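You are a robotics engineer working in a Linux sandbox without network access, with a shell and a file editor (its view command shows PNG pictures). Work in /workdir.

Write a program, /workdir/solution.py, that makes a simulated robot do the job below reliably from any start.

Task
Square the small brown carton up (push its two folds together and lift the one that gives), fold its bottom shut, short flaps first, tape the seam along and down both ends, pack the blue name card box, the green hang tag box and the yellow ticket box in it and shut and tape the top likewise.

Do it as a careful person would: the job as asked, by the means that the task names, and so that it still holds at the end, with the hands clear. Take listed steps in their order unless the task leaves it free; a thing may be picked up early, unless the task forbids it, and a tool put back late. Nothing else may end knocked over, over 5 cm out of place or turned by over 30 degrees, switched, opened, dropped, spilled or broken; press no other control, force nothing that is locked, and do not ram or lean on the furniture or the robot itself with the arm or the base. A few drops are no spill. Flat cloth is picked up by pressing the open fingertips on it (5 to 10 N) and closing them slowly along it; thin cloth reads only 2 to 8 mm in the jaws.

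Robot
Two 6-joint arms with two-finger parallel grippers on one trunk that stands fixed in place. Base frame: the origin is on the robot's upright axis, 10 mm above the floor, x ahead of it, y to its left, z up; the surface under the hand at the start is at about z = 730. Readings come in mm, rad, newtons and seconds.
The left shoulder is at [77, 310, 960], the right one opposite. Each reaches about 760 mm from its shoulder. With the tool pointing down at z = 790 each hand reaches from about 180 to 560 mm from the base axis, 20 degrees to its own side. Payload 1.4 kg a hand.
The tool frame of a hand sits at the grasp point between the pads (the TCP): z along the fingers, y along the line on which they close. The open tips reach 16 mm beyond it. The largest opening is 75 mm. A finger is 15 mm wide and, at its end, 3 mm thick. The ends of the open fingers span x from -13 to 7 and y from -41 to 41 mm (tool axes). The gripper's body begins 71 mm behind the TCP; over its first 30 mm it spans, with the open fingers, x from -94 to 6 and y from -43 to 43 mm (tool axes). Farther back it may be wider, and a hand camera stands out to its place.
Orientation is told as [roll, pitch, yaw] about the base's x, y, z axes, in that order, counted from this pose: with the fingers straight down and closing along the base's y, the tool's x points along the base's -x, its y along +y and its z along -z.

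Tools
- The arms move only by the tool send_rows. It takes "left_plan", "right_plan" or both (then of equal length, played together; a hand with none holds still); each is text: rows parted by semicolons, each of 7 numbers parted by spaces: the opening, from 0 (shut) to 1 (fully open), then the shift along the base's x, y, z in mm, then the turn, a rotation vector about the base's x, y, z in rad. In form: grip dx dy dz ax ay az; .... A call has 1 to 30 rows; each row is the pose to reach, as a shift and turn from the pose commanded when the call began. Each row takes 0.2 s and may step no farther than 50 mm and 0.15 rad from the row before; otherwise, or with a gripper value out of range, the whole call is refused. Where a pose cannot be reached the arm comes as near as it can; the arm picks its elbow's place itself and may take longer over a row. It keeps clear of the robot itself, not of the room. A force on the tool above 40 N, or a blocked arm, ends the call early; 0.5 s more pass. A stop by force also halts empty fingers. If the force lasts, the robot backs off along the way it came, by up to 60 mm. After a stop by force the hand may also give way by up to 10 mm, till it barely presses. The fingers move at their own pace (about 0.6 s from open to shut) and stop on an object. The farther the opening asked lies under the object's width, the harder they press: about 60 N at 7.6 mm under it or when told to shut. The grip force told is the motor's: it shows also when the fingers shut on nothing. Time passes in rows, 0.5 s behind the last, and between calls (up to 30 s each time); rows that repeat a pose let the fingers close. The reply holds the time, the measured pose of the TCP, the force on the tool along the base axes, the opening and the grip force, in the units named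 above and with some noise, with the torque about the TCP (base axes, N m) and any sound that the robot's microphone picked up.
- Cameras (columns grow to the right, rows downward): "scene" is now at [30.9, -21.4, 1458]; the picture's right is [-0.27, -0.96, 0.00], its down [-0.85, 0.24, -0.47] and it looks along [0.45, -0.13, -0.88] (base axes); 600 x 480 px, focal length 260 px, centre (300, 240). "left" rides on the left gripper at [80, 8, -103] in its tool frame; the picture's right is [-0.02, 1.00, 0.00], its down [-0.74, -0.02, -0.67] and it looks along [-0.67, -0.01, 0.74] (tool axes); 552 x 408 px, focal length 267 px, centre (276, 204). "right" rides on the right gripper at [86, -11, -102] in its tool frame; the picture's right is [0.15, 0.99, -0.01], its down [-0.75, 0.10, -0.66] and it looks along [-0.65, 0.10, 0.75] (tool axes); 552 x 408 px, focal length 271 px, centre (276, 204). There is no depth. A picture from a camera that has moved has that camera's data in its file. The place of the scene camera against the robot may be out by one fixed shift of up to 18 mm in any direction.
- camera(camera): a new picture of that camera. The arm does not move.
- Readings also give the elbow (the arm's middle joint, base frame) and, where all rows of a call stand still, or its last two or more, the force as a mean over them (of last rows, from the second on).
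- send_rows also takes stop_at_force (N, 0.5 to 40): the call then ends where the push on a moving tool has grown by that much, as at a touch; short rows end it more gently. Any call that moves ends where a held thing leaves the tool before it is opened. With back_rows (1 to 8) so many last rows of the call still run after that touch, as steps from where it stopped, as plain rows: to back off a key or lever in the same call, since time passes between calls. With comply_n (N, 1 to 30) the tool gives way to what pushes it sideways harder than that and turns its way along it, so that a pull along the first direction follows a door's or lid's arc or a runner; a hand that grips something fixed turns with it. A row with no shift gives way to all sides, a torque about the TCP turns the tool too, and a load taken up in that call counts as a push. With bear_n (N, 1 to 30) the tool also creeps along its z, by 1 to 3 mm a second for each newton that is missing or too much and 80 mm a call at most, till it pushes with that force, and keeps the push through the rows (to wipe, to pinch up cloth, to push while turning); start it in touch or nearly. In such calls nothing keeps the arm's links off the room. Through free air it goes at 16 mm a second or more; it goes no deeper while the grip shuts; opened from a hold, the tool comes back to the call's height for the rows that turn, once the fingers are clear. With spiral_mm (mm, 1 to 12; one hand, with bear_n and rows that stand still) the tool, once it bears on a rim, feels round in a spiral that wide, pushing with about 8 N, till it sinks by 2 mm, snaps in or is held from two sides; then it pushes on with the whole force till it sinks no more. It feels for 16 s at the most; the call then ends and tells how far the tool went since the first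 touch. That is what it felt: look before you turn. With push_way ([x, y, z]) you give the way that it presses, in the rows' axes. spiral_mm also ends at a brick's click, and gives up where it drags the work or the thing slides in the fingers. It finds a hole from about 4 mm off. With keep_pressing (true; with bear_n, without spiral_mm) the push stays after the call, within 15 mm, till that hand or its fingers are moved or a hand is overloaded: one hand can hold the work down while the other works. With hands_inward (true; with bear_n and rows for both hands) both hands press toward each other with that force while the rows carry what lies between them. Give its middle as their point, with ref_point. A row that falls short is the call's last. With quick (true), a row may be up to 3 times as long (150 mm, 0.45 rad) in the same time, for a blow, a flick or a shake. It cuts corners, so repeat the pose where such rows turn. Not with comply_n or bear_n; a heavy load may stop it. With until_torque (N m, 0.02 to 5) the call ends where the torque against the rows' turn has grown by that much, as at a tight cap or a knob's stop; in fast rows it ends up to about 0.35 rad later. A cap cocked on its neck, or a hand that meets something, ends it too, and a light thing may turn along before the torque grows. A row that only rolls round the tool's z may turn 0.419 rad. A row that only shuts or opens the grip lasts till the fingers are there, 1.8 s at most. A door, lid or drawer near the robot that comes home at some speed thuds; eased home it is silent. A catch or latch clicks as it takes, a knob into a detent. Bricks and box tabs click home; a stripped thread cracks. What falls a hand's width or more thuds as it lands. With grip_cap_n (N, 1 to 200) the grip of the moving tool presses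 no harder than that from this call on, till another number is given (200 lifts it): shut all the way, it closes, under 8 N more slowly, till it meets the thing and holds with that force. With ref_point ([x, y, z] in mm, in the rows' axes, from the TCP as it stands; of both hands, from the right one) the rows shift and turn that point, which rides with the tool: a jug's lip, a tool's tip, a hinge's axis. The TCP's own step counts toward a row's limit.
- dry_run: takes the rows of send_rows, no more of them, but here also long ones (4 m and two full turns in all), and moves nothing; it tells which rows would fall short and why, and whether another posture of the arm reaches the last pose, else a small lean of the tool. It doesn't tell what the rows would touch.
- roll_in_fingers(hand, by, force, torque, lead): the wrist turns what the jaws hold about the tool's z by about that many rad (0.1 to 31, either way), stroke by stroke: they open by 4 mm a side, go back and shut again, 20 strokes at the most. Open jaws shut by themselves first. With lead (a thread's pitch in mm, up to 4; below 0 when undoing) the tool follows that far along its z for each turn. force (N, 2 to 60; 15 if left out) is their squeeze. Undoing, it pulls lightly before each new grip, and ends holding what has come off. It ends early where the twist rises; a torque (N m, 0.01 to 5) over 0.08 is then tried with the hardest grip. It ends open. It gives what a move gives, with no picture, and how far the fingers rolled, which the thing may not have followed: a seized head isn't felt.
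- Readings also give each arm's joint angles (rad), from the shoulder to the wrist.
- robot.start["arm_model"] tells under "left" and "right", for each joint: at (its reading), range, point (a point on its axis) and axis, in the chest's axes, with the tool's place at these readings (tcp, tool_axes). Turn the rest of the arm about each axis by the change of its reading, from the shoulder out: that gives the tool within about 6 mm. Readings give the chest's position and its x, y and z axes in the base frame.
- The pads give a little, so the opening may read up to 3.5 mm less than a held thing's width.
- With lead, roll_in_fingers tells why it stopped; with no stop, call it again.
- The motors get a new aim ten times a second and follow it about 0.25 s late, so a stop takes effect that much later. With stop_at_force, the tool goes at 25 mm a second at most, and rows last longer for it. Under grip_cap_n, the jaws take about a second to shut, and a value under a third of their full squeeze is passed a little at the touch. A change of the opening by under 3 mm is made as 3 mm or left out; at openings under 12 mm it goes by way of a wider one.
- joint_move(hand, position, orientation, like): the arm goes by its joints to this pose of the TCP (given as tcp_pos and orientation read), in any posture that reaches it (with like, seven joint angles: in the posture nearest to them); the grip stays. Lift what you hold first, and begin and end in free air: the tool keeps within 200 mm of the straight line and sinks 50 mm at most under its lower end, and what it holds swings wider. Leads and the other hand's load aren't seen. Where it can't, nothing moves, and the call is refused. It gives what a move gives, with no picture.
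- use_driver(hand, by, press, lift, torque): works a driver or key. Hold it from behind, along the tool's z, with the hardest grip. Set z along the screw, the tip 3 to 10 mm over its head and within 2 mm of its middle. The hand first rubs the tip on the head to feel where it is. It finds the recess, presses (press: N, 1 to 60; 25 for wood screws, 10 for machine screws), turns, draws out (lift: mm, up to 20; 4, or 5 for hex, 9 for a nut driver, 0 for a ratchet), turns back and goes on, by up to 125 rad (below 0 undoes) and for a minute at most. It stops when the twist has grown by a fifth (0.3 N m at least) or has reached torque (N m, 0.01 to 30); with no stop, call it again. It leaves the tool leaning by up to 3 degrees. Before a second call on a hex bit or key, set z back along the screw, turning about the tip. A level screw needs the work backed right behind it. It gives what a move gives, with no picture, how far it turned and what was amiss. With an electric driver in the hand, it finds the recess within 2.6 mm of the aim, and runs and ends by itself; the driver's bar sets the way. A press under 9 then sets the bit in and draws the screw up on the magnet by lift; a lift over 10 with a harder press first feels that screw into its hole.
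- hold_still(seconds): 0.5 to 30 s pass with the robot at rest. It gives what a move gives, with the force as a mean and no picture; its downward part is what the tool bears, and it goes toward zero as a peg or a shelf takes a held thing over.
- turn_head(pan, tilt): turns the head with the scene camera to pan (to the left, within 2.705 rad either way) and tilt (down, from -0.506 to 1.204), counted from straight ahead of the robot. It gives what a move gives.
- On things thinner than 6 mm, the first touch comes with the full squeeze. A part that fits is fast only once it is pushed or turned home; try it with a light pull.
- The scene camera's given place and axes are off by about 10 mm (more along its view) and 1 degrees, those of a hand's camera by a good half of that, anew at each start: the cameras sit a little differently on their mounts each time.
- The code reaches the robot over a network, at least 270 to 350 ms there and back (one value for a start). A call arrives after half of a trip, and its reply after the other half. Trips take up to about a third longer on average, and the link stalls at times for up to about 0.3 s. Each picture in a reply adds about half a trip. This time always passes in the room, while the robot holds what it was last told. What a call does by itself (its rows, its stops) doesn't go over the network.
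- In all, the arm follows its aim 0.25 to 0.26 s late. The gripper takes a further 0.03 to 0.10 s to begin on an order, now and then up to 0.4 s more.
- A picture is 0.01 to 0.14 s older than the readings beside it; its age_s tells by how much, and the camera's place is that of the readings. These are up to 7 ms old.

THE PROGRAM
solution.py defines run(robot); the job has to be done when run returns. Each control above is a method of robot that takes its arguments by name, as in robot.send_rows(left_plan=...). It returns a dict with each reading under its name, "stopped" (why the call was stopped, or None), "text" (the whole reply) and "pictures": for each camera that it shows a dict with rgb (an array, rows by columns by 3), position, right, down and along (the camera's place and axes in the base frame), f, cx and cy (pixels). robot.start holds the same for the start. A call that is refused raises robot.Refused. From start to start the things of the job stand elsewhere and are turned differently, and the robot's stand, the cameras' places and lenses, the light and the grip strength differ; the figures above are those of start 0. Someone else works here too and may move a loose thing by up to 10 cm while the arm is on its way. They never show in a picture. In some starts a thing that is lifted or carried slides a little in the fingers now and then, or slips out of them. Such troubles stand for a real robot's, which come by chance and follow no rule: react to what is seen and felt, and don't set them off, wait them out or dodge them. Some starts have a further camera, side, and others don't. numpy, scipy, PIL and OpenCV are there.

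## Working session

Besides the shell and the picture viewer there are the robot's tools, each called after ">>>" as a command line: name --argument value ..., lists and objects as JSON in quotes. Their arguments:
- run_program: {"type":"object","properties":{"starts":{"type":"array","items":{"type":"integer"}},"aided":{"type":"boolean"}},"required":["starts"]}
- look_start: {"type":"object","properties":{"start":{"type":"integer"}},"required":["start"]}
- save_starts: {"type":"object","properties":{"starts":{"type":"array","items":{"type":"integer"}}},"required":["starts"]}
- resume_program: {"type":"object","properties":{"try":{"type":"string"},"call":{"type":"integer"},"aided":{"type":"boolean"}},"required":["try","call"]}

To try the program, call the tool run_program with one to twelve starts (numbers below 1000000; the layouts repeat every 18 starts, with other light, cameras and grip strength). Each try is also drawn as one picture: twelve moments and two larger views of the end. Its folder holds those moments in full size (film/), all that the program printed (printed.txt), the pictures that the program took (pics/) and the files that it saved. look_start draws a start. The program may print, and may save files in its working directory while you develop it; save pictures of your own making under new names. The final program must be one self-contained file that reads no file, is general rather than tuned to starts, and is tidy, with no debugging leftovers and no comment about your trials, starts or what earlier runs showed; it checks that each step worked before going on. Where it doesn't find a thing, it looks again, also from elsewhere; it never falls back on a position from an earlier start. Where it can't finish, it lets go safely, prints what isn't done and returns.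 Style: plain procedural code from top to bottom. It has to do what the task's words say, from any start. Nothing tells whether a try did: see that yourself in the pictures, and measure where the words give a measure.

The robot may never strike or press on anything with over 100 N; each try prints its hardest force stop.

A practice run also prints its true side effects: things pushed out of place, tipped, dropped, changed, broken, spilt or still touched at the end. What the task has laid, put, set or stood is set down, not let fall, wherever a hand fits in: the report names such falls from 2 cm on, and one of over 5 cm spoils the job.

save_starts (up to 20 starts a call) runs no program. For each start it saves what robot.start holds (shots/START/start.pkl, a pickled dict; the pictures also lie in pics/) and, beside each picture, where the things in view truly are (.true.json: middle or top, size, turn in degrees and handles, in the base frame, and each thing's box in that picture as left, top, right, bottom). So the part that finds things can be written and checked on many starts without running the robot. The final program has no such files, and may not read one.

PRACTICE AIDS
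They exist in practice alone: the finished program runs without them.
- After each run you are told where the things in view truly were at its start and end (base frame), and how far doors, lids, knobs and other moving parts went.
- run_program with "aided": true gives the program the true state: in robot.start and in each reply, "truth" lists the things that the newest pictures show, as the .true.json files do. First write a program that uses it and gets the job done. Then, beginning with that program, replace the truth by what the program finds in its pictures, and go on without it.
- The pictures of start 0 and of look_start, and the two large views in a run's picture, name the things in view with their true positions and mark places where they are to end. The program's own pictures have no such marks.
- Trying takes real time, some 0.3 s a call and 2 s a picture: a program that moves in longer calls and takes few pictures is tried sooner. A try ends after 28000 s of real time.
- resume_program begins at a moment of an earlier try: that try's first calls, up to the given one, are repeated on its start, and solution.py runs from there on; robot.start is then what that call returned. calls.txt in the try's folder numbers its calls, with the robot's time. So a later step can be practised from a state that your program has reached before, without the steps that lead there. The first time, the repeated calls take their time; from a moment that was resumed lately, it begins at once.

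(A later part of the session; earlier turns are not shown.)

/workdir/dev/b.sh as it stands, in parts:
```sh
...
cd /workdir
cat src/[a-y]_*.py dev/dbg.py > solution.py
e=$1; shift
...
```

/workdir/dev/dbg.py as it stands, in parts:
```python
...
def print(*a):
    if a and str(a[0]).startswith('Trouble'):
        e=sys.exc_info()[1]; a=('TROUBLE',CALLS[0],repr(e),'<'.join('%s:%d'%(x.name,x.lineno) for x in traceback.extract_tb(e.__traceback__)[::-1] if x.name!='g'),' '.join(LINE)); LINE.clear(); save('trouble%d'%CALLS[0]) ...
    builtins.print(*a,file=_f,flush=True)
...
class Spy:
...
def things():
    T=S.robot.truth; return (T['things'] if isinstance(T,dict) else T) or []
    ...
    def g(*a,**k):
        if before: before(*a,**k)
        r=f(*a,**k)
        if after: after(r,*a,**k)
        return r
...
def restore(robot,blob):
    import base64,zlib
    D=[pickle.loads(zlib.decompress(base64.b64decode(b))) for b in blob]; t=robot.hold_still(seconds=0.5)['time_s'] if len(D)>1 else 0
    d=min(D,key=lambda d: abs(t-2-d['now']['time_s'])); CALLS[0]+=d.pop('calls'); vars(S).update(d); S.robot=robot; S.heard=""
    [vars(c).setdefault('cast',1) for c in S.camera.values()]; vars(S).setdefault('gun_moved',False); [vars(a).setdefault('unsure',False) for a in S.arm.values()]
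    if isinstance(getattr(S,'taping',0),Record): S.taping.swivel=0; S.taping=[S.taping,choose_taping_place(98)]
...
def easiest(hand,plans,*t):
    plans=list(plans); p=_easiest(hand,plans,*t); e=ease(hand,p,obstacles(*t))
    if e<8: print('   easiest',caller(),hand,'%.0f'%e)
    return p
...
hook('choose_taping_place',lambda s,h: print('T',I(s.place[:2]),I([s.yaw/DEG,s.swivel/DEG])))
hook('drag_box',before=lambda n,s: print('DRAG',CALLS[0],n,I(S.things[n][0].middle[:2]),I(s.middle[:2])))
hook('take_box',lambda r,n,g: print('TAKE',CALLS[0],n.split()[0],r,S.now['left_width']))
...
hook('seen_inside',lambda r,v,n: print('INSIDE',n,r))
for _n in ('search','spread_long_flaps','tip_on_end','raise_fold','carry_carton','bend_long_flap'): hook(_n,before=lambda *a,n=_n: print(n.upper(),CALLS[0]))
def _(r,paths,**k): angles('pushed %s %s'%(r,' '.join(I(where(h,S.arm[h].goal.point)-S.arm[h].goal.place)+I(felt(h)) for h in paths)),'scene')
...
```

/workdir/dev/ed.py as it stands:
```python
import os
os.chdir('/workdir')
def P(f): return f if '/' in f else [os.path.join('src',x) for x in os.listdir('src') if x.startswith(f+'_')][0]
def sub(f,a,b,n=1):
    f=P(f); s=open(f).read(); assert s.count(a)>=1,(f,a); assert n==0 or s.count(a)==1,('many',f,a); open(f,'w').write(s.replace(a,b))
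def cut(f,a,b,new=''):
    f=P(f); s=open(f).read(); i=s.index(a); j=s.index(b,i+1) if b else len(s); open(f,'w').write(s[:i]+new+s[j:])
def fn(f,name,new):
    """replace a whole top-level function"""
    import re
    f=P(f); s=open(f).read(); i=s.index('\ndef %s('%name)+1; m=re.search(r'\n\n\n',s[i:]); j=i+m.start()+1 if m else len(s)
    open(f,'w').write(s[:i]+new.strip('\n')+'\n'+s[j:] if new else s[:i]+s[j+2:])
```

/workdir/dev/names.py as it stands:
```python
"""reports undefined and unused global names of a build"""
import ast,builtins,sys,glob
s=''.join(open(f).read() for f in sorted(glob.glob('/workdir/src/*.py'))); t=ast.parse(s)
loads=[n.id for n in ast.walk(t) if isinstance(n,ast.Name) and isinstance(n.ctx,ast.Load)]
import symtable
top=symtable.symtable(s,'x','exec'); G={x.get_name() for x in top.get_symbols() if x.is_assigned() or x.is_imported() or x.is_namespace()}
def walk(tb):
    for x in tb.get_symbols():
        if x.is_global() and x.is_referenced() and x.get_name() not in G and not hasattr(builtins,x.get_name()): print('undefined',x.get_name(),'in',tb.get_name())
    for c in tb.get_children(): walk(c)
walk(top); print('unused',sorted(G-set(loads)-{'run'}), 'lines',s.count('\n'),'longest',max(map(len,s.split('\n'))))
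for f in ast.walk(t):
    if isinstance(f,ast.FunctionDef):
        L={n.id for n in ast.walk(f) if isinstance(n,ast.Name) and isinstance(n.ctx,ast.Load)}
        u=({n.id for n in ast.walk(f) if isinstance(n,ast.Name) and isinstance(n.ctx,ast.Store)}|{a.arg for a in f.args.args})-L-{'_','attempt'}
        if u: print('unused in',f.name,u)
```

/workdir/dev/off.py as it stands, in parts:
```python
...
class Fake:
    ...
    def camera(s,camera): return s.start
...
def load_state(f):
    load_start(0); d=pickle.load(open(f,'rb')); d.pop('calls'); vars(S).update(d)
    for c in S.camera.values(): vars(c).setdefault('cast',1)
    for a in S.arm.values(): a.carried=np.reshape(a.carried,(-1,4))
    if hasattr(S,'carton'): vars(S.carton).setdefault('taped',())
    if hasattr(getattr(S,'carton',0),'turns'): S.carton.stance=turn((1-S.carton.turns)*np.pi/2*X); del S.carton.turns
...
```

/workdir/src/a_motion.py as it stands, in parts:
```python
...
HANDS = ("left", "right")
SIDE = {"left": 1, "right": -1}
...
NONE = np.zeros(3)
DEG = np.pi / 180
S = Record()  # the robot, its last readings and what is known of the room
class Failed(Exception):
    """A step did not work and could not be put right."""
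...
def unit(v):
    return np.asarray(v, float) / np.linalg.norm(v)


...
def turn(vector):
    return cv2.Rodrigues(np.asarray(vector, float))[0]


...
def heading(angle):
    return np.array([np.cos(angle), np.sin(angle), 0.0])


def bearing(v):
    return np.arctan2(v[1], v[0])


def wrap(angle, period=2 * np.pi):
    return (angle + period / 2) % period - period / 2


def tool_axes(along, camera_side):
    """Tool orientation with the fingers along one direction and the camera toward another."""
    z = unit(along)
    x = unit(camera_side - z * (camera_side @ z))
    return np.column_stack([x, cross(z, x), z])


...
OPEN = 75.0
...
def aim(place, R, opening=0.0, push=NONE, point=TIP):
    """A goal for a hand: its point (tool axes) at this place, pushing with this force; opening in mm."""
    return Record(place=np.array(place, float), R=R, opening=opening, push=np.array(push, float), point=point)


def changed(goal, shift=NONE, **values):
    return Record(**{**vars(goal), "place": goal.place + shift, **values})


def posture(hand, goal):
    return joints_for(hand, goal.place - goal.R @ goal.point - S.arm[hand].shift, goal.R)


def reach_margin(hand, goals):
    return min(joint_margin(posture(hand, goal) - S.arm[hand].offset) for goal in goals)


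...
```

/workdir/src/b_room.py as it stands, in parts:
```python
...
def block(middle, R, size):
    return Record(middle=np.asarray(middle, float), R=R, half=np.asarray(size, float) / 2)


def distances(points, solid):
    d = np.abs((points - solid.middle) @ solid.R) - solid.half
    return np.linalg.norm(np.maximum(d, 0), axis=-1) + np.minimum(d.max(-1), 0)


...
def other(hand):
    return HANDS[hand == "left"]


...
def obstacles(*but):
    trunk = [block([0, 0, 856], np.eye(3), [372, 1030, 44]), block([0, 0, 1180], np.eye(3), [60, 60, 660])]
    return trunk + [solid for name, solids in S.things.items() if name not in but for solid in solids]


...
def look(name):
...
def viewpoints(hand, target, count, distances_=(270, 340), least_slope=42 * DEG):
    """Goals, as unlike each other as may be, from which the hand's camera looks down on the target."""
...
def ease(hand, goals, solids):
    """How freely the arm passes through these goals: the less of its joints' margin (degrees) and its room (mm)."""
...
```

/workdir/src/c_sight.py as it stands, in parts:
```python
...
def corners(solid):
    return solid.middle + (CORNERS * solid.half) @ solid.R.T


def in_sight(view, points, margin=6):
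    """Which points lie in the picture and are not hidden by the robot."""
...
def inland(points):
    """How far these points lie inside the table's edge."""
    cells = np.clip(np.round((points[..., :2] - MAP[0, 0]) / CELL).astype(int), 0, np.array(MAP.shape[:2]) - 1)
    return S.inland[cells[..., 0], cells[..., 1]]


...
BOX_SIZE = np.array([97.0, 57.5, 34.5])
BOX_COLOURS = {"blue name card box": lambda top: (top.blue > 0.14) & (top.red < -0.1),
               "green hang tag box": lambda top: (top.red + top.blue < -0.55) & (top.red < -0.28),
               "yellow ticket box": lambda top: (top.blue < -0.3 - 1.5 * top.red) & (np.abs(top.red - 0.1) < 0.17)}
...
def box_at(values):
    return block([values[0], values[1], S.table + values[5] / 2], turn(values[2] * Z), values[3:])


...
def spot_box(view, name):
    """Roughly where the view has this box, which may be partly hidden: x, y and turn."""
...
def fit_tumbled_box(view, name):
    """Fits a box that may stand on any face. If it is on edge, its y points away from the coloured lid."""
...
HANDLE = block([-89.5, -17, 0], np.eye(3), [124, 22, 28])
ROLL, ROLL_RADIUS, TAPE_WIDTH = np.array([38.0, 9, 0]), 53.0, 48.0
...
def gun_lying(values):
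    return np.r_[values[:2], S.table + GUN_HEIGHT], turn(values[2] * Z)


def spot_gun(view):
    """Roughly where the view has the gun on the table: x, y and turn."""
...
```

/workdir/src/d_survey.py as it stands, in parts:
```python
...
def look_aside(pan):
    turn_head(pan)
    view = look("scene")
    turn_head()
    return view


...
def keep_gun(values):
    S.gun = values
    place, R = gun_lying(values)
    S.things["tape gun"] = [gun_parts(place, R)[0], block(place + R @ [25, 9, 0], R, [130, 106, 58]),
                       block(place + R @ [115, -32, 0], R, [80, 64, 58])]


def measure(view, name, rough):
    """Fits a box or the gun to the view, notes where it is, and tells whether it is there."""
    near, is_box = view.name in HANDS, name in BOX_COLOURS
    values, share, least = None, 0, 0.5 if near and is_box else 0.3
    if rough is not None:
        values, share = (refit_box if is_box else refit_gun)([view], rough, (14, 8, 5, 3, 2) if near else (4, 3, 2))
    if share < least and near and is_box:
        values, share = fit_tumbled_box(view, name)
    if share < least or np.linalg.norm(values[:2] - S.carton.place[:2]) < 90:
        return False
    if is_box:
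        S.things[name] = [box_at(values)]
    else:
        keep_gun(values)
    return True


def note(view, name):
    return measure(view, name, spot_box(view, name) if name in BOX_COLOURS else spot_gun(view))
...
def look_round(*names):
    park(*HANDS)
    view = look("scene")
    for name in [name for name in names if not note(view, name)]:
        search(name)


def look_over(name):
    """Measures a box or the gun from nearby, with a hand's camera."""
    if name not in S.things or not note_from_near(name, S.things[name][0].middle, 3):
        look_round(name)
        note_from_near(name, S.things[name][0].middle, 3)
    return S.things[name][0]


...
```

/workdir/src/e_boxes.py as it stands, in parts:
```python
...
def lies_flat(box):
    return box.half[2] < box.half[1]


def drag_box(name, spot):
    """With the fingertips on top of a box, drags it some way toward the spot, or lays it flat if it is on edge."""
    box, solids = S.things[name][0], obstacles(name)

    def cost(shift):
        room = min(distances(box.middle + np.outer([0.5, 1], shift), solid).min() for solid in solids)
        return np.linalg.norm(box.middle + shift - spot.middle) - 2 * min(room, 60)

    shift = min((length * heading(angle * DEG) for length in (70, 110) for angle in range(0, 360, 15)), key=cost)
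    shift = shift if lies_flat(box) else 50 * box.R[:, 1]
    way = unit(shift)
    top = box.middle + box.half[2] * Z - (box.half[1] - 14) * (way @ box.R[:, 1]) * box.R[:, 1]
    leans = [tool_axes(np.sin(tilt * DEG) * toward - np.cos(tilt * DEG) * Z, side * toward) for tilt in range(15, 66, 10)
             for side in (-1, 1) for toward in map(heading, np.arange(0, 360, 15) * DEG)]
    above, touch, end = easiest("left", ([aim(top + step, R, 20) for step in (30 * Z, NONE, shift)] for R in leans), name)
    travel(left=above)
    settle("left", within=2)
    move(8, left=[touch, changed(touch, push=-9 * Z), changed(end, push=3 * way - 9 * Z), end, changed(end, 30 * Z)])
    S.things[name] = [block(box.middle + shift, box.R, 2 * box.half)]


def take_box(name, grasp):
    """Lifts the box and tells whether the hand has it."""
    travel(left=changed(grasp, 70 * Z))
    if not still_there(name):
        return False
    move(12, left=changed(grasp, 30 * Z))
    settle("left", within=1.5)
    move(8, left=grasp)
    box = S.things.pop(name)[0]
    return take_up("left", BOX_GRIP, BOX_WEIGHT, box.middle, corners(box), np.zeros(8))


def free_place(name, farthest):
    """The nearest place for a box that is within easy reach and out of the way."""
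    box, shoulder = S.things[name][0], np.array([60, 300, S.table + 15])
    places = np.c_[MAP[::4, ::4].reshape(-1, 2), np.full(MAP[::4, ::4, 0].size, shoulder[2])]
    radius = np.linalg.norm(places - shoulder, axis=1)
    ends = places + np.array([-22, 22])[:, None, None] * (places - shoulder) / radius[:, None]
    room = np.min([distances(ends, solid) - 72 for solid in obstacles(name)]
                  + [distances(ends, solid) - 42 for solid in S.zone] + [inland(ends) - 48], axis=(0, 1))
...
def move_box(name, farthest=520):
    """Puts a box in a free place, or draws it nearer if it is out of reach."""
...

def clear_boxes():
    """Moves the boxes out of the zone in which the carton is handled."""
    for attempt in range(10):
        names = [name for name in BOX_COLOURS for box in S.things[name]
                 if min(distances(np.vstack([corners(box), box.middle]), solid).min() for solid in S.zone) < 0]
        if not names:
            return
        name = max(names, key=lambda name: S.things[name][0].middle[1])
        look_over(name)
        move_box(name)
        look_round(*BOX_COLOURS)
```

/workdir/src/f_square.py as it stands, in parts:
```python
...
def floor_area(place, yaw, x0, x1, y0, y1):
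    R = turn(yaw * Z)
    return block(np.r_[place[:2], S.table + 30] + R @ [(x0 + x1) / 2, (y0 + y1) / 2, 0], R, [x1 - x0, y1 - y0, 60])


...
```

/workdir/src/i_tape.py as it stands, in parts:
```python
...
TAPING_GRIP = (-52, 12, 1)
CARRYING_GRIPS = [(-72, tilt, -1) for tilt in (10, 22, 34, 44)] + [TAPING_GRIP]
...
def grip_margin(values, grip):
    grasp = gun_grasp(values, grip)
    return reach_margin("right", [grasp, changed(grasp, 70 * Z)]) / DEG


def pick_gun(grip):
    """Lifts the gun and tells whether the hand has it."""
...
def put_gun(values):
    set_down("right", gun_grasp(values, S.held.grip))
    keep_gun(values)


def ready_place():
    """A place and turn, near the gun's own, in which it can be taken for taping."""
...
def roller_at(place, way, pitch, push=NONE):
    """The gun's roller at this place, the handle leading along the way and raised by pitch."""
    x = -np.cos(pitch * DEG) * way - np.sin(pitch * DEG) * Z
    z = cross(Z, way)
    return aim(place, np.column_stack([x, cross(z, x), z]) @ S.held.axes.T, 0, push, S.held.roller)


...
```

```bash
cd /workdir && grep -n "look_over\|note_from_near\|look_round\|note(" src/*.py | cut -c1-150; sed -n '1,112p' src/i_tape.py; sed -n '1,62p' src/f_square.py
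```

```text
src/d_survey.py:44:    look_round("tape gun", *BOX_COLOURS)
src/d_survey.py:71:def note(view, name):
src/d_survey.py:79:def note_from_near(name, target, count):
src/d_survey.py:84:        if note(look(hand), name):
src/d_survey.py:92:        if note(look_aside(pan), name):
src/d_survey.py:94:    if not any(note_from_near(name, np.array([x, y * SIDE[hand_for(name)], S.table]), 1)
src/d_survey.py:99:def look_round(*names):
src/d_survey.py:102:    for name in [name for name in names if not note(view, name)]:
src/d_survey.py:106:def look_over(name):
src/d_survey.py:108:    if name not in S.things or not note_from_near(name, S.things[name][0].middle, 3):
src/d_survey.py:109:        look_round(name)
src/d_survey.py:110:        note_from_near(name, S.things[name][0].middle, 3)
src/e_boxes.py:91:        look_over(name)
src/e_boxes.py:93:        look_round(*BOX_COLOURS)
src/i_tape.py:74:        look_over("tape gun")
src/i_tape.py:85:        look_over("tape gun")
src/j_pack.py:29:    box, point = look_over(name), np.array([-22.0 * (number == 2), 0, 31])
src/m_run.py:35:        note(view, name)

# ---------------------------------------------------------------- handling the tape gun

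GUN_GRIP, GUN_WEIGHT, GUN_MIDDLE = 200, 4.5, np.array([15.0, -8, 0])
GUN_BALLS = np.array([*([x, -17, 0, 16] for x in range(-140, -20, 25)), [100, -35, 0, 32], [135, -45, 0, 28],
                      *(np.r_[ROLL + 27 * heading(k * np.pi / 3), 32] for k in range(6))])
# Grips on the handle: how far along it, the fingers' tilt toward the roll, and the camera's side.
TAPING_GRIP = (-52, 12, 1)
CARRYING_GRIPS = [(-72, tilt, -1) for tilt in (10, 22, 34, 44)] + [TAPING_GRIP]


def gun_grasp(values, grip):
    (place, R), (along, tilt, side) = gun_lying(values), grip
    return aim(place + R @ [along, HANDLE.middle[1], -2],
               tool_axes(np.sin(tilt * DEG) * R[:, 0] - np.cos(tilt * DEG) * Z, side * R[:, 0]), 60, point=-6 * X)


def gun_in_hand(grip):
    """The roller's place and the gun's axes in the tool's frame."""
    grasp, (place, R) = gun_grasp(NONE, grip), gun_lying(NONE)
    return Record(grip=grip, roller=grasp.point + (place + ROLLER - grasp.place) @ grasp.R, axes=grasp.R.T @ R)


def grip_margin(values, grip):
    grasp = gun_grasp(values, grip)
    return reach_margin("right", [grasp, changed(grasp, 70 * Z)]) / DEG


def pick_gun(grip):
    """Lifts the gun and tells whether the hand has it."""
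    travel(right=changed(gun_grasp(S.gun, grip), 70 * Z))
    if not still_there("tape gun"):
        return False
    grasp = gun_grasp(S.gun, grip)
    move(10, right=changed(grasp, 45 * Z))
    settle("right", within=2)
    move(10, right=grasp)
    settle("right", within=2)
    del S.things["tape gun"]
    S.held, S.gun_moved = gun_in_hand(grip), True
    place, R = gun_lying(S.gun)
    return take_up("right", GUN_GRIP, GUN_WEIGHT, place + R @ GUN_MIDDLE, place + GUN_BALLS[:, :3] @ R.T, GUN_BALLS[:, 3])


def put_gun(values):
    set_down("right", gun_grasp(values, S.held.grip))
    keep_gun(values)


def ready_place():
    """A place and turn, near the gun's own, in which it can be taken for taping."""
    solids = obstacles("tape gun") + [floor_area(S.folding.place, S.folding.yaw, -300, 300, -140, 140)]
    grip = max(CARRYING_GRIPS, key=lambda grip: min(10, grip_margin(S.gun, grip)))

    def score(values):
        place, R = gun_lying(values)
        shape = np.c_[place + GUN_BALLS[:, :3] @ R.T, GUN_BALLS[:, 3]]
        room = [grip_margin(values, TAPING_GRIP) - 14, grip_margin(values, grip) - 12, gap_to(shape, solids) - 30,
                inland(shape[2:]).min() - 35]
        return 10 * np.minimum(room, 0).sum() - np.linalg.norm((values - S.gun) * [1, 1, 120])

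    return best_by_trial(score, [250, -700, -2.6], [600, -330, 1.8])


def shift_gun(values):
    grip = max(CARRYING_GRIPS, key=lambda grip: min(10, grip_margin(S.gun, grip), grip_margin(values, grip)))
    if pick_gun(grip):
        put_gun(values)


def take_gun():
    """Takes the gun for taping; where it lies the wrong way for that, it is first turned on the table."""
    for attempt in range(7):
        look_over("tape gun")
        S.gun_home = S.gun_home if S.gun_moved else S.gun
        if grip_margin(S.gun, TAPING_GRIP) < 5:
            shift_gun(ready_place())
        elif pick_gun(TAPING_GRIP):
            return
    raise Failed("the tape gun cannot be picked up")


def put_gun_back():
    for attempt in range(5):
        look_over("tape gun")
        if not S.gun_moved or np.linalg.norm((S.gun - S.gun_home)[:2]) < 18 and abs(wrap(S.gun[2] - S.gun_home[2])) < 9 * DEG:
            return park(*HANDS)
        shift_gun(S.gun_home)
    raise Failed("the tape gun is not back in its place")


def roller_at(place, way, pitch, push=NONE):
    """The gun's roller at this place, the handle leading along the way and raised by pitch."""
    x = -np.cos(pitch * DEG) * way - np.sin(pitch * DEG) * Z
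    z = cross(Z, way)
    return aim(place, np.column_stack([x, cross(z, x), z]) @ S.held.axes.T, 0, push, S.held.roller)


# ---------------------------------------------------------------- taping

# The roller's track is measured from the seam's middle: along the top, round the stepped edge and down the end wall.
EDGE_RADIUS = 6.5
TRACK_RADIUS = EDGE_RADIUS + ROLLER_RADIUS
TOP_END = LENGTH / 2 + BOARD - EDGE_RADIUS
END = TOP_END + np.pi / 2 * TRACK_RADIUS - EDGE_RADIUS  # END + d lies d below the top
ROLLING_FORCE = 6.5
ROLLER_GIVE = 0.8  # mm for each N by which the pressed roller reads deeper than it is
SEAM_HEIGHT = 165, 98  # over the table, with the bottom up and with the top up


def on_track(track, force=0.0, gap=0.0, steeper=0):
    top, way = S.seam.top, S.seam.way

# ---------------------------------------------------------------- squaring the carton up

def leaning(inward, tilt, pitch=0):
    """Fingers that close along a level direction and lean that way by tilt, and away from the robot by pitch."""
    ahead = cross(Z, inward) * np.sign(-inward[1])
    down = np.sin(pitch * DEG) * ahead - np.cos(pitch * DEG) * Z
    return tool_axes(np.sin(tilt * DEG) * inward + np.cos(tilt * DEG) * down, -ahead)


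def floor_area(place, yaw, x0, x1, y0, y1):
    R = turn(yaw * Z)
    return block(np.r_[place[:2], S.table + 30] + R @ [(x0 + x1) / 2, (y0 + y1) / 2, 0], R, [x1 - x0, y1 - y0, 60])


def rim(solid):
    """Points round a solid's foot."""
    loop = corners(solid)[[0, 2, 6, 4, 0]] + 10 * Z
    return np.vstack([np.linspace(a, b, 10) for a, b in zip(loop, loop[1:])])


def room_round(solid):
    points = rim(solid)
    return min(distances(points, part).min() for part in S.things["leaflet"] + S.things["tape gun"])


def choose_work_place():
    """Where the carton is to stand: on the table, facing the robot, in reach of both arms and clear of all else."""
    def cost(place):
        yaw = bearing(place) - np.pi / 2
        room = [inland(rim(floor_area(place, yaw, -115, 115, -75, 75))).min() - 25, inland(place) - 100,
                room_round(floor_area(place, yaw, -115, 255, -116, 116)) - 30,
                room_round(floor_area(place, yaw, 250, 340, -30, 100)) - 15]
        return np.linalg.norm((place - [420, -70, 0]) * [1, 0.6, 0]) - 5 * np.minimum(room, 0).sum()

    place = min((np.array([x, y, 0.0]) for x in range(380, 531, 10) for y in range(-120, 41, 10)), key=cost)
    S.work = Record(place=place, yaw=bearing(place) - np.pi / 2)


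def sliding_way(carton):
    """The flat carton's poses on its way to the work place."""
    end = S.work.place + WIDTH / 2 * heading(S.work.yaw)
    swing = wrap(S.work.yaw - carton.yaw)
    shifts = sorted((np.array([x, y, 0.0]) for x in range(-120, 61, 15) for y in range(-60, 151, 15)), key=np.linalg.norm)
    way = []
    for part in np.linspace(0, 1, 2 + int(abs(swing) / (12 * DEG)))[1:-1]:
        place, yaw = carton.place + part * (end - carton.place), carton.yaw + part * swing
        free = (shift for shift in shifts if room_round(floor_area(place + shift, yaw, -182, 182, -116, 116)) > 25)
        way.append((place + next(free, NONE), yaw))
    return way + [(end, carton.yaw + swing)]


def make_room():
    choose_work_place()
    S.folding = Record(place=np.array([418.0, 20, 0]), yaw=-np.pi / 2)
    S.taping = [choose_taping_place(height) for height in SEAM_HEIGHT]
    lasting = [floor_area(spot.place, 0, -135, 135, -135, 140) for spot in (S.folding, *S.taping)]
    S.zone = [*lasting, floor_area(S.work.place, S.work.yaw, -275, 300, -140, 140),
              *(floor_area(place, yaw, -195, 195, -130, 130) for place, yaw in sliding_way(S.carton))]
    clear_boxes()
    S.zone = lasting
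```

```bash
cd /workdir && cat > dev/s28.py <<'E'
exec(open('dev/off.py').read())
L={}
for f in sorted(glob.glob('runs/0[7-9]*_start*/state_01.pkl')+['runs/095_start64/state_trouble53.pkl']): L[int(f.split('start')[1].split('/')[0])%18]=f
for i in sorted(L):
    load_state(L[i]); g=S.gun; v=g[:2]-[60,-300]
    print(i,L[i][5:16],g[:2].round(),'yaw %.0f r %.0f rel %.0f'%(g[2]/DEG,np.hypot(*v),wrap(g[2]-bearing(v))/DEG),np.array([grip_margin(g,k) for k in CARRYING_GRIPS]).round())
E
python3 dev/s28.py; awk '/STEP 14/,0' runs/095_start70/out.txt | grep -E "STEP|GUN|NOTE|meas|TROUBLE|LIMIT" | cut -c1-200 | head -24;  awk '/STEP 7/,0' runs/095_start63/out.txt | cut -c1-200 | head -8
```

```text
0 095_start54 [ 548. -554.] yaw -6 r 550 rel 21 [ 20.  43.  67.  65. -33.]
1 095_start55 [ 638. -531.] yaw -11 r 622 rel 11 [-17.  12.  37.  58. -50.]
2 079_start56 [ 480. -527.] yaw -41 r 478 rel -13 [ 45.  62.  49.  40. -46.]
3 079_start57 [ 561. -465.] yaw -23 r 528 rel -5 [ 31.  57.  64.  54. -54.]
4 079_start58 [ 336. -540.] yaw 7 r 366 rel 48 [41. 49. 48. 44. -2.]
5 079_start59 [ 470. -505.] yaw -39 r 458 rel -12 [ 43.  59.  46.  37. -51.]
6 095_start60 [ 340. -600.] yaw 72 r 411 rel 119 [ -7. -12. -23. -30.   9.]
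7 079_start61 [ 530. -601.] yaw -6 r 558 rel 27 [  8.  30.  52.  61. -27.]
8 079_start62 [ 466. -499.] yaw 15 r 452 rel 41 [37. 49. 62. 54. -7.]
9 095_start63 [ 519. -723.] yaw 27 r 624 rel 69 [-61. -54. -49. -46. -52.]
10 095_start64 [ 447. -446.] yaw -60 r 413 rel -40 [48. 53. 44. 38. -9.]
11 095_start65 [ 453. -527.] yaw -6 r 453 rel 24 [ 46.  60.  49.  41. -27.]
12 095_start66 [ 369. -602.] yaw 34 r 433 rel 79 [25. 25. 22. 18. 26.]
13 095_start67 [ 375. -639.] yaw 31 r 463 rel 78 [22. 22. 19. 16. 23.]
14 095_start68 [ 614. -620.] yaw -40 r 640 rel -10 [-29.   2.  27.  48. -56.]
15 095_start69 [ 429. -603.] yaw -28 r 477 rel 12 [ 44.  62.  51.  42. -43.]
16 095_start70 [ 628. -497.] yaw 30 r 602 rel 49 [-32. -16.   2.  13. -12.]
17 095_start71 [ 478. -581.] yaw 52 r 503 rel 86 [  1.  -5. -10. -16.  -5.]
STEP 14 taping the top call 565 t 1446.7 cpu 42
  meas 567 r tape ok 0.50 [557 -493] 40 off [-7 -4] -0 t0
  meas 570 r tape ok 0.51 [553 -497] 39 off [-11 -8] -1 t0
GUN 580 (-52, 12, 1) 21.9
NOTE 605 roll<up_far_end ['heard: snap, rip']
NOTE 666 cut_tape<tape_near_end ['heard: snap']
STEP 15 putting the tape gun back call 684 t 1690.2 cpu 46
  meas 686 r tape ok 0.50 [566 -493] 40 off [-7 -4] 0 t0
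  meas 688 r tape ok 0.42 [564 -494] 40 off [-9 -5] -0 t0
GUN 696 (-72, 44, -1) 21.9
NOTE 701 set_down<put_gun ['stopped in row 8 (right hand): the held thing left the tool; '] [-33 64 51 35 42 -57]
  meas 704 r tape ok 0.69 [663 -542] 37 off [-8 -4] -1 t0
TROUBLE 704 Failed('the right arm does not reach where it has to') travel:454<pick_gun:1887<shift_gun:1923<put_gun_back:1944<carry_out:2273 
  meas 711 s blue NO 0.75 [0 0] 0
  meas 711 s green NO 0.75 [0 0] 0
  meas 711 s yellow NO 0.75 [0 0] 0
  meas 713 r tape ok 0.71 [660 -542] 37 off [-11 -4] -1 t0
TROUBLE 713 Failed('the right arm does not reach where it has to') travel:454<pick_gun:1887<shift_gun:1923<put_gun_back:1944<carry_out:2273 
  meas 720 s blue NO 0.68 [0 0] 0
  meas 720 s green NO 0.68 [0 0] 0
  meas 720 s yellow NO 0.68 [0 0] 0
  meas 722 r tape ok 0.51 [663 -540] 37 off [-8 -2] -1 t0
TROUBLE 722 Failed('the right arm does not reach where it has to') travel:454<pick_gun:1887<shift_gun:1923<put_gun_back:1944<carry_out:2273 
  meas 729 s blue NO 0.71 [0 0] 0
STEP 7 taping the bottom call 326 t 896.4 cpu 39
  meas 328 r tape ok 0.47 [521 -728] 40 off [-3 2] -0 t0
TROUBLE 328 Failed('the right arm does not reach where it has to') travel:454<pick_gun:1887<shift_gun:1923<take_gun:1933<shut_and_tape:2128<carry_out:2273 
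SEE 334 BOTTOM_UP [435 -0] yaw -3 sh 84 0.70  | C[428 -71 852] y-3 t90
  meas 335 s blue NO 0.39 [0 0] 0 off [-612 71] 65 t0
  meas 337 r tape ok 0.54 [520 -730] 39 off [-4 -0] -1 t0
TROUBLE 337 Failed('the right arm does not reach where it has to') travel:454<pick_gun:1887<shift_gun:1923<take_gun:1933<shut_and_tape:2128<carry_out:2273 
SEE 343 BOTTOM_UP [436 -0] yaw -3 sh 85 0.64  | C[428 -71 852] y-3 t90
```

```bash
cd /workdir && python3 - <<'E'
exec(open('/workdir/dev/ed.py').read())
fn('d','measure','''def measure(view, name, rough):
    """Fits a box or the gun to the view, notes where it is, and tells whether it is there."""
    near, is_box = view.name in HANDS, name in BOX_COLOURS
    values, share, least = None, -1, 0.5 * near if is_box else 0.3
    if rough is not None:
        values, share = (refit_box if is_box else refit_gun)([view], rough, (14, 8, 5, 3, 2) if near else (4, 3, 2))
    if share < least and near and is_box:
        values, share = fit_tumbled_box(view, name)
    if share < least or np.linalg.norm(values[:2] - S.carton.place[:2]) < 90:
        return False
    if not is_box:
        keep_gun(values)
    elif not near or in_sight(view, corners(box_at(values)), 0).mean() > 0.6:
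        S.things[name] = [box_at(values)]
    else:
        return False
    return True
''')
cut('d','def note(view, name):','def look_round(','''def spot(view, name):
    return spot_box(view, name) if name in BOX_COLOURS else spot_gun(view)


def note(view, name):
    return measure(view, name, spot(view, name))


def hand_for(name):
    return "left" if name in BOX_COLOURS else "right"


def views_from_near(name, place, count):
    hand, target = hand_for(name), np.r_[place[:2], S.table + 20]
    ranges = (200, 260) if name in BOX_COLOURS else (250, 310)
    for goal in (viewpoints(hand, target, count, ranges, 52 * DEG) or viewpoints(hand, target, count))[::-SIDE[hand]]:
        travel(**{hand: goal})
        yield look(hand)


def note_from_near(name, place):
    return place is not None and any(note(view, name) for view in views_from_near(name, place, 3))


def search(name):
    """Looks for a thing with the head turned to either side, then with a hand's camera."""
    if any(note(look_aside(pan), name) for pan in (0.4, -0.7)):
        return
    for x, y in ((240, 160), (330, 420), (560, 380), (580, 120), (560, -100), (330, -100)):
        for view in views_from_near(name, [x, y * SIDE[hand_for(name)]], 1):
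            if note(view, name) or note_from_near(name, spot(view, name)):
                return
    raise Failed(f"the {name} is not found")


''')
fn('d','look_over','''def look_over(name):
    """Measures a box or the gun from nearby, with a hand's camera. Tells whether it rests on the table."""
    if name in S.things and note_from_near(name, S.things[name][0].middle):
        return True
    look_round(name)
    return note_from_near(name, S.things[name][0].middle)
''')
fn('e','drag_box','''def drag_box(name, spot):
    """With the fingertips on top of a box, drags it some way toward the spot, or lays it flat if it is on edge."""
    box, solids = S.things[name][0], obstacles(name)

    def cost(shift):
        room = min(distances(box.middle + np.outer([0.5, 1], shift), solid).min() for solid in solids)
        return np.linalg.norm(box.middle + shift - spot.middle) - 2 * min(room, 60)

    shift = min((length * heading(angle * DEG) for length in (70, 110) for angle in range(0, 360, 15)), key=cost)
    shift = shift if lies_flat(box) else 50 * box.R[:, 1]
    way = unit(shift)

    def plan_for(hand, tilt, angle, side):
        """The fingertips grip only up to a tilt of about 45 degrees, so far out they touch the nearer end."""
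        toward, (along, across, _) = heading(angle * DEG), box.R.T
        nearer = (tilt > 35) * (box.half[0] - 22) * (toward @ along) * along
        top = box.middle + box.half[2] * Z - (box.half[1] - 16) * (way @ across) * across - nearer
        R = tool_axes(np.sin(tilt * DEG) * toward - np.cos(tilt * DEG) * Z, side * toward)
        return [aim(top + step, R, 20) for step in (30 * Z, NONE, shift)]

    def merit(choice):
        freedom = ease(choice[0], plan_for(*choice), solids)
        return min(freedom, 3) + min(freedom, 15) / 8 - max(choice[1] - 35, 0) / 3

    hand, *lean = max(product(HANDS, (15, 25, 35, 38, 41, 44), range(-90, 91, 15), (-1, 1)), key=merit)
    above, touch, end = plan_for(hand, *lean)
    park(other(hand))
    travel(**{hand: above})
    settle(hand, within=2)
    move(8, **{hand: [touch, changed(touch, push=-9 * Z), changed(end, push=3 * way - 9 * Z), end, changed(end, 30 * Z)]})
    S.things[name] = [block(box.middle + shift, box.R, 2 * box.half)]
    park("right")


def sweep_box(name):
    """Pushes a box off what it has fallen on, with the fingertips passing just over a box that lies flat."""
    place, solids = np.r_[S.things[name][0].middle[:2], S.table], obstacles(name)

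    def room(way):
        landing = place + 110 * way
        return min(inland(landing), 560 - np.linalg.norm(landing[:2] - [60, 300]), *(distances(landing, solid) for solid in solids))

    leans = [(way, tool_axes(0.4 * far * unit(place * [1, 1, 0] - [60, 300, 0]) - Z, side * way))
             for way in sorted(map(heading, np.arange(0, 360, 20) * DEG), key=room, reverse=True) for far in (0, 1) for side in (1, -1)]
    start, *stroke = easiest("left", ([aim(place + along * way + up * Z, R, 40)
                                       for along, up in ((-90, 110), (-90, 43), (0, 43), (65, 43), (55, 110))]
                                      for way, R in leans), *BOX_COLOURS)
    travel(left=start)
    move(10, left=stroke)
''')
fn('e','clear_boxes','''def clear_boxes():
    """Moves the boxes out of the zone in which the carton is handled."""
    for attempt in range(12):
        names = [name for name in BOX_COLOURS for box in S.things[name]
                 if min(distances(np.vstack([corners(box), box.middle]), solid).min() for solid in S.zone) < 0]
        if not names:
            return
        name = max(names, key=lambda name: S.things[name][0].middle[1])
        (move_box if look_over(name) else sweep_box)(name)
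        look_round(*BOX_COLOURS)
''')
sub('j','''    box, point = look_over(name), np.array([-22.0 * (number == 2), 0, 31])
''','''    if not look_over(name):
        return sweep_box(name)
    box, point = S.things[name][0], np.array([-22.0 * (number == 2), 0, 31])
''')
cut('i','def shift_gun(values):','def roller_at(','''def swing_gun(yaw):
    """Turns the lying gun round its roll toward this yaw: the shut fingertips push the handle sideways."""
    place, R = gun_lying(S.gun)
    angle, pivot = np.clip(wrap(yaw - S.gun[2]), -55 * DEG, 55 * DEG), place + R @ ROLL
    outward = unit((pivot - [60, -300, 0]) * [1, 1, 0])

    def stroke(tilt, roll):
        beside = place + R @ [-90, HANDLE.middle[1] + np.sign(angle) * (30 + 14 * np.tan(tilt)), -3] - pivot
        axes = tool_axes(np.sin(tilt) * outward - np.cos(tilt) * Z, -outward) @ turn(roll * Z)
        return [aim(pivot + turn(part * (angle + 0.15 * np.sign(angle)) * Z) @ beside + up * Z, axes)
                for part, up in ((0, 60), (0, 0), (0.33, 0), (0.67, 0), (1, 0), (0.9, 60))]

    start, *rest = easiest("right", (stroke(tilt * DEG, roll * DEG) for tilt in (0, 20, 35, 45, 50, 55) for roll in (0, 35, -35)),
                           "tape gun")
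    travel(right=start)
    settle("right", within=2)
    move(8, right=rest)
    keep_gun(np.r_[(pivot - turn(angle * Z) @ R @ ROLL)[:2], S.gun[2] + angle])


def shift_gun(values):
    """Lays the gun in another place; if it cannot be gripped as it lies, its handle is turned toward the arm instead."""
    grip = max(CARRYING_GRIPS, key=lambda grip: min(10, grip_margin(S.gun, grip), grip_margin(values, grip)))
    if grip_margin(S.gun, grip) < 4:
        swing_gun(bearing(S.gun[:2] - [60, -300]))
    elif pick_gun(grip):
        put_gun(values)


def take_gun():
    """Takes the gun for taping; where it lies the wrong way for that, it is first turned on the table."""
    for attempt in range(8):
        look_over("tape gun")
        S.gun_home = S.gun_home if S.gun_moved else S.gun
        if grip_margin(S.gun, TAPING_GRIP) < 5:
            shift_gun(ready_place())
        elif pick_gun(TAPING_GRIP):
            return
    raise Failed("the tape gun cannot be picked up")


def put_gun_back():
    """Lays the gun where it was first gripped, and turns it as it lay in the beginning."""
    for attempt in range(6):
        look_over("tape gun")
        if not S.gun_moved or np.linalg.norm((S.gun - S.gun_home)[:2]) < 18 and abs(wrap(S.gun[2] - S.gun_home[2])) < 9 * DEG:
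            if S.gun_moved and abs(wrap(S.gun[2] - S.gun_yaw)) > 20 * DEG:
                swing_gun(S.gun_yaw)
            return park(*HANDS)
        shift_gun(S.gun_home)
    raise Failed("the tape gun is not back in its place")


''')
sub('d','''    look_round("tape gun", *BOX_COLOURS)
''','''    look_round("tape gun", *BOX_COLOURS)
    look_over("tape gun")
    S.gun_yaw = S.gun[2]
    park("right")
''')
sub('dev/dbg.py',"for _n in ('search',","for _n in ('search','sweep_box','swing_gun',")
sub('dev/dbg.py',"vars(S).setdefault('gun_moved',False);","vars(S).setdefault('gun_moved',False); vars(S).setdefault('gun_yaw',getattr(S,'gun_home',S.gun)[2]);")
E
python3 dev/names.py; grep -n "\bspot\b" src/*.py | cut -c1-110 | awk -F: '{print $1}' | uniq -c
cat > dev/s29.py <<'E'
exec(open('dev/off.py').read())
import time
class Stop(Exception): pass
def park(*a): pass
def settle(*a,**k): pass
def travel(*a,**g):
    for h,g in g.items(): print('   ',h,'tip',g.place.round(),'tilt %.0f'%(np.arccos(-g.R[2,2])/DEG),'q',(posture(h,g)/DEG).round(),end=' ')
def move(*a,**g):
    for h,g in g.items(): print('reach %.0f ease %.0f'%(reach_margin(h,g)/DEG,ease(h,g,obstacles(name))),'to',g[-1].place.round())
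def take_box(n,g): print('    take tilt %.0f ease %.0f'%(np.arccos(-g.R[2,2])/DEG,ease('left',[g],obstacles(n)))); return False
for d,tag,name in (('55','01','blue name card box'),('55','11','yellow ticket box'),('65','11','yellow ticket box'),('63','01','blue name card box'),('68','10','green hang tag box'),('69','11','yellow ticket box'),('70','10','green hang tag box'),('67','01','green hang tag box'),('64','trouble53','green hang tag box')):
    load_state(f'runs/095_start{d}/state_{tag}.pkl'); S.zone=[floor_area([430,20],0,-135,135,-135,140)]
    if d=='64': S.things[name]=[box_at(np.r_[216,217,-0.55,BOX_SIZE])]
    if d in('64','67'): del S.things['yellow ticket box'],S.things['carton']
    print(d,name,S.things[name][0].middle.round()); t=time.time(); move_box(name,450); print('    %.1fs'%(time.time()-t))
name='tape gun'
for f in ('63/state_trouble328','70/state_trouble704','71/state_01','60/state_01'):
    load_state(f'runs/095_start{f}.pkl'); y=S.gun[2]; print(f); swing_gun(bearing(S.gun[:2]-[60,-300])); print('   ',np.array([grip_margin(S.gun,k) for k in CARRYING_GRIPS]).round()); swing_gun(y)
E
python3 dev/s29.py
```

```text
unused [] lines 2367 longest 136
unused in slide_flat_carton {'stroke'}
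unused in plan_for {'hand'}
      3 src/d_survey.py
      7 src/e_boxes.py
      3 src/f_square.py
     20 src/g_turn.py
55 blue name card box [659. 185. 755.]
    left tip [666. 177. 802.] tilt 35 q [-11.  66.  45.  34.  -2.   4.] reach 12 ease 12 to [560. 205. 802.]
    0.1s
55 yellow ticket box [670.  11. 755.]
    left tip [646.  23. 802.] tilt 41 q [-22.  73.  34.  34. -15.  18.] reach 6 ease 6 to [569. 101. 802.]
    0.1s
65 yellow ticket box [654.  67. 761.]
    left tip [664.  59. 808.] tilt 41 q [-23.  71.  36.  32.   5.  -6.] reach 6 ease 6 to [586. 137. 808.]
    0.1s
63 blue name card box [619. -73. 758.]
    right tip [617. -73. 805.] tilt 35 q [20. 60. 57. 28.  6. -8.] reach 8 ease 8 to [588.  33. 805.]
    0.1s
68 green hang tag box [664.  32. 766.]
    left tip [666.  18. 813.] tilt 44 q [-24.  68.  43.  25.  -4.   4.] reach 10 ease 10 to [611. 113. 813.]
    0.1s
69 yellow ticket box [ 631. -116.  761.]
    right tip [ 627. -119.  809.] tilt 35 q [ 14.  60.  56.  33.  17. -26.] reach 13 ease 13 to [598. -13. 809.]
    0.1s
70 green hang tag box [638. 288. 767.]
    left tip [649. 283. 814.] tilt 35 q [  2.  58.  57.  34. -18.  27.] reach 21 ease 21 to [553. 338. 814.]
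    0.2s
67 green hang tag box [201. 114. 761.]
    left tip [203. 111. 808.] tilt 15 q [ -56.    6.  136.   45.   13. -116.] reach -1 ease -1 to [281. 189. 808.]
    0.3s
64 green hang tag box [216. 217. 758.]
    left tip [210. 207. 805.] tilt 35 q [-18. -36. 171.  18. -23.  36.] reach -1 ease -1 to [305. 262. 805.]
    0.2s
63/state_trouble328
    right tip [ 495. -837.  827.] tilt 55 q [-51.  68.  50.   7.  10. -42.] reach 13 ease 13 to [ 400. -731.  827.]
    [-15.  10.  32.  50. -30.]
    right tip [ 426. -646.  827.] tilt 45 q [-44.  32. 108.  -6.   4.  -4.] reach 29 ease 29 to [ 438. -769.  827.]
70/state_trouble704
    right tip [ 630. -648.  836.] tilt 50 q [-31.  62.  56.  13.   9. -43.] reach 20 ease 20 to [ 542. -537.  836.]
    [-22.   9.  34.  56. -56.]
    right tip [ 570. -460.  836.] tilt 35 q [-17.  41.  84.  20.  -1.   2.] reach 17 ease 17 to [ 580. -583.  836.]
71/state_01
    right tip [ 467. -687.  825.] tilt 35 q [-46.  48.  74.  24.   9. -14.] reach 41 ease 31 to [ 360. -599.  825.]
    [ 42.  57.  58.  50. -19.]
    right tip [ 367. -529.  825.] tilt 20 q [-38.  22. 112.  27.   3.  -8.] reach 36 ease 36 to [ 412. -644.  825.]
60/state_01
    right tip [ 362. -702.  832.] tilt 20 q [-53.  46.  72.  42.   4. -10.] reach 40 ease 36 to [ 235. -653.  832.]
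    [42. 38. 33. 27. 23.]
    right tip [ 220. -595.  832.] tilt 0 q [-56.  26. 105.  49.   0. -48.] reach 20 ease 20 to [ 305. -684.  832.]
```

```bash
cd /workdir && cat > dev/s30.py <<'E'
exec(open('dev/off.py').read())
load_state('runs/095_start67/state_01.pkl'); S.things={}; solids=obstacles()
for tb in (732,748):
  S.table=tb
  for v in ([203,112,30],[216,217,-32],[205,118,-56],[240,235,65],[200,300,90],[200,300,0],[200,20,30],[200,20,90]):
    box=box_at(np.r_[v[0],v[1],v[2]*DEG,BOX_SIZE]); out=[]
    for lat in (0,):
      R=[]
      for tilt,sg,al in product(range(-50,61,10),(1,-1),(0,-25,25)):
        side=sg*box.R[:,0]; g=aim(np.r_[box.middle[:2],S.table+19]+al*box.R[:,0],tool_axes(np.sin(tilt*DEG)*side-np.cos(tilt*DEG)*Z,side),OPEN,point=np.array([0,0,6.]))
        R.append((round(ease('left',[g,changed(g,70*Z)],solids)),tilt,sg,al))
      out.append((max(r for r in R if r[3]==0),max(R)))
    R=[]
    for tilt,a,sg,al in product((0,15,25,35,41),range(0,360,15),(1,-1),(0,-25,25)):
        tw=heading(a*DEG); g=aim(box.middle+17*Z+al*box.R[:,0],tool_axes(np.sin(tilt*DEG)*tw-np.cos(tilt*DEG)*Z,sg*tw),20)
        R.append((round(ease('left',[g,changed(g,30*Z),changed(g,90*X)],solids)),tilt,a,sg,al))
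    print(tb,v,'grasp',*out,'drag',max(r for r in R if r[4]==0),max(R))
E
python3 dev/s30.py
```

```text
732 [203, 112, 30] grasp ((-1, 40, -1, 0), (4, 30, -1, 25)) drag (24, 41, 210, 1, 0) (31, 35, 225, 1, 25)
732 [216, 217, -32] grasp ((3, 40, -1, 0), (19, 30, -1, 25)) drag (25, 35, 225, 1, 0) (36, 35, 240, 1, 25)
732 [205, 118, -56] grasp ((-7, -50, -1, 0), (-2, 60, -1, -25)) drag (24, 41, 210, 1, 0) (27, 35, 225, 1, 25)
732 [240, 235, 65] grasp ((7, 30, -1, 0), (17, 30, -1, 25)) drag (36, 35, 240, 1, 0) (39, 25, 240, 1, 25)
732 [200, 300, 90] grasp ((-6, -40, 1, 0), (-1, -30, 1, 25)) drag (22, 41, 210, 1, 0) (23, 41, 210, 1, -25)
732 [200, 300, 0] grasp ((3, 40, -1, 0), (3, 40, -1, 25)) drag (22, 41, 210, 1, 0) (29, 35, 225, 1, 25)
732 [200, 20, 30] grasp ((-2, 40, -1, 0), (3, 40, -1, 25)) drag (23, 41, 210, 1, 0) (29, 35, 210, 1, 25)
732 [200, 20, 90] grasp ((-3, 40, 1, 0), (-3, 40, 1, 0)) drag (23, 41, 210, 1, 0) (23, 41, 210, 1, 25)
748 [203, 112, 30] grasp ((-2, -50, -1, 0), (13, 30, -1, 25)) drag (20, 25, 180, 1, 0) (31, 35, 225, 1, 25)
748 [216, 217, -32] grasp ((3, 40, -1, 0), (21, 30, -1, 25)) drag (29, 25, 195, 1, 0) (38, 25, 225, 1, 25)
748 [205, 118, -56] grasp ((0, 50, -1, 0), (0, 50, -1, 0)) drag (22, 25, 180, 1, 0) (30, 35, 210, 1, 25)
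748 [240, 235, 65] grasp ((7, 30, -1, 0), (18, 30, -1, 25)) drag (38, 25, 225, 1, 0) (40, 25, 240, 1, 25)
748 [200, 300, 90] grasp ((-6, -40, 1, 0), (-1, -30, 1, 25)) drag (20, 35, 180, 1, 0) (20, 35, 180, 1, 25)
748 [200, 300, 0] grasp ((7, 30, -1, 0), (13, 30, -1, 25)) drag (20, 35, 180, 1, 0) (32, 25, 150, 1, 25)
748 [200, 20, 30] grasp ((-7, 40, -1, 0), (10, 30, -1, 25)) drag (17, 25, 180, 1, 0) (30, 25, 210, 1, 25)
748 [200, 20, 90] grasp ((-5, 40, 1, 0), (-5, 40, 1, 0)) drag (17, 25, 180, 1, 0) (17, 25, 180, 1, 25)
```

```bash
cd /workdir && grep -n "stroke" src/f_square.py; python3 - <<'E'
exec(open('/workdir/dev/ed.py').read())
sub('e','range(-90, 91, 15)','range(0, 360, 15)')
sub('e','def plan_for(hand, tilt, angle, side):','def plan_for(tilt, angle, side):')
sub('e','''        freedom = ease(choice[0], plan_for(*choice), solids)
        return min(freedom, 3) + min(freedom, 15) / 8 - max(choice[1] - 35, 0) / 3

    hand, *lean = max(product(HANDS, (15, 25, 35, 38, 41, 44), range(0, 360, 15), (-1, 1)), key=merit)
''','''        freedom = ease(choice[0], plan_for(*choice[1:]), solids)
        return min(freedom, 3) + min(freedom, 15) / 8 - max(choice[1] - 35, 0) / 3

    hand, *lean = max(product(HANDS, (15, 25, 35, 38, 40, 42, 44), range(0, 360, 15), (-1, 1)), key=merit)
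''')
sub('d','def spot(view, name):','def find_roughly(view, name):')
sub('d',' spot(view, name)',' find_roughly(view, name)',0)
E
python3 dev/s29.py | head -18; grep -n -B12 -A8 "S.extra" src/h_fold.py; grep -n -B8 -A6 "taped_share() <" src/i_tape.py; grep -n -B6 "check_carton()" src/h_fold.py
```

```text
66:    for stroke in range(9):
55 blue name card box [659. 185. 755.]
45-    for stage in zip(*paths.values()):
46-        stage = dict(zip(paths, stage))
47-        for attempt in range(5):
48-            move(6, **{hand: changed(goal, push=goal.push + extra[hand] * unit(goal.push)) for hand, goal in stage.items()})
49-            lags = {hand: (goal.place - where(hand, goal.point)) @ unit(goal.push) for hand, goal in stage.items()}
50-            for hand, lag in lags.items():
51-                force = np.linalg.norm(stage[hand].push)
52-                extra[hand] = np.clip(extra[hand] + 0.13 * lag, -force, most - force)
53-            if max(lags.values()) < 5:
54-                break
55-        if max(lags.values()) > 14:
56-            return False
57:    S.extra = [1 + extra[hand] / np.linalg.norm(goal.push) for hand, goal in stage.items()]
58-    return all(extra[hand] > -0.85 * np.linalg.norm(goal.push) for hand, goal in stage.items())
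59-
60-
61-def spread_long_flaps():
62-    """A long flap that leans inward stands in the short ones' way. Both hands bend the long flaps a little outward."""
63-    leftward = heading(wrap(S.carton.yaw - np.pi / 2, np.pi) + np.pi / 2)
64-    paths = {hand: [pad_on_flap(k, angle, 52, tool_axes(-Z - 0.7 * SIDE[hand] * leftward, SIDE[hand] * leftward), 40, -1)
65-                    for angle in (0, -10, -18, -25)] for hand, k in zip(HANDS, (facing(X), facing(-X)))}
295-
296-def shut_and_tape():
297-    bring_carton(S.taping[upper_end()], S.carton.stance, 2.2)
298-    take_gun()
299-    hold_long_flaps()
300-    tape_seam()
301-    put_gun(S.gun)
302-    locate_carton([S.carton])
303:    if taped_share() < 0.0:
304-        raise Failed("no tape is seen on the seam")
29-    return aim(place + BOARD * (face < 0) * way, R, opening, face * force * way, TIP + finger * opening / 2 * Y)
30-
31-
32-def come_astride(paths):
33-    ready = {hand: changed(path[0], -8 * unit(path[1].push)) for hand, path in paths.items()}
34-    travel(**{hand: changed(ready[hand], 45 * Z) for hand in HANDS})
35:    check_carton()
--
116-                   opening, aside * inward - down * Z)
117-
118-    stages = [(0, 100, 40), (0,), (0, 49, 0, 8, 1), (16, 49, 0, 10, 2.5), (32, 49, 0, 10, 2.5), (47, 49, 0, 10, 2.5),
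119-              (28, 49, 0, 4, 1), (24,), (24, 100, 30)]
120-    over, grip, *path, away = easiest("left", ([holding(s, *stage) for stage in stages] for s in (30, 38, 45)), "carton")
121-    travel(left=over)
122:    check_carton()
--
142-        k = facing(SIDE[hand] * Y)
143-        radius = np.interp(angle, [26, 90], [57, 49])
144-        place, way = on_flap(k, angle, radius)
145-        push = (angle > 30) * (CREASE / radius * way + 1.5 * unit(on_flap(k, angle, 0)[0] - place) * (angle < 60))
146-        paths[hand].append(pressing(place, on_flap(k, 0, 0)[1], push))
147-    travel(**{hand: changed(path[0], -25 * path[0].R[:, 2]) for hand, path in paths.items()})
148:    check_carton()
--
184-    for angle in (45, 55, 65, 75, 83, 90):
185-        place = on_flap(k, angle, 51)[0]
186-        aside = (place - S.carton.place) @ across
187-        path.append(fork(place - aside * across, yaw, S.taping[upper_end()].swivel, 2 * aside,
188-                         np.interp(angle, [45, 65, 90], [0.1, 11, 16])))
189-    travel(left=changed(path[0], 45 * Z, push=NONE))
190:    check_carton()Traceback (most recent call last):
  File "/workdir/dev/s29.py", line 15, in <module>
    print(d,name,S.things[name][0].middle.round()); t=time.time(); move_box(name,450); print('    %.1fs'%(time.time()-t))
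                                                                   ~~~~~~~~^^^^^^^^^^
  File "/workdir/src/e_boxes.py", line 107, in move_box
    return drag_box(name, spot)
  File "/workdir/src/e_boxes.py", line 49, in drag_box
    above, touch, end = plan_for(hand, *lean)
                        ~~~~~~~~^^^^^^^^^^^^^
TypeError: drag_box.<locals>.plan_for() takes 3 positional arguments but 4 were given
```

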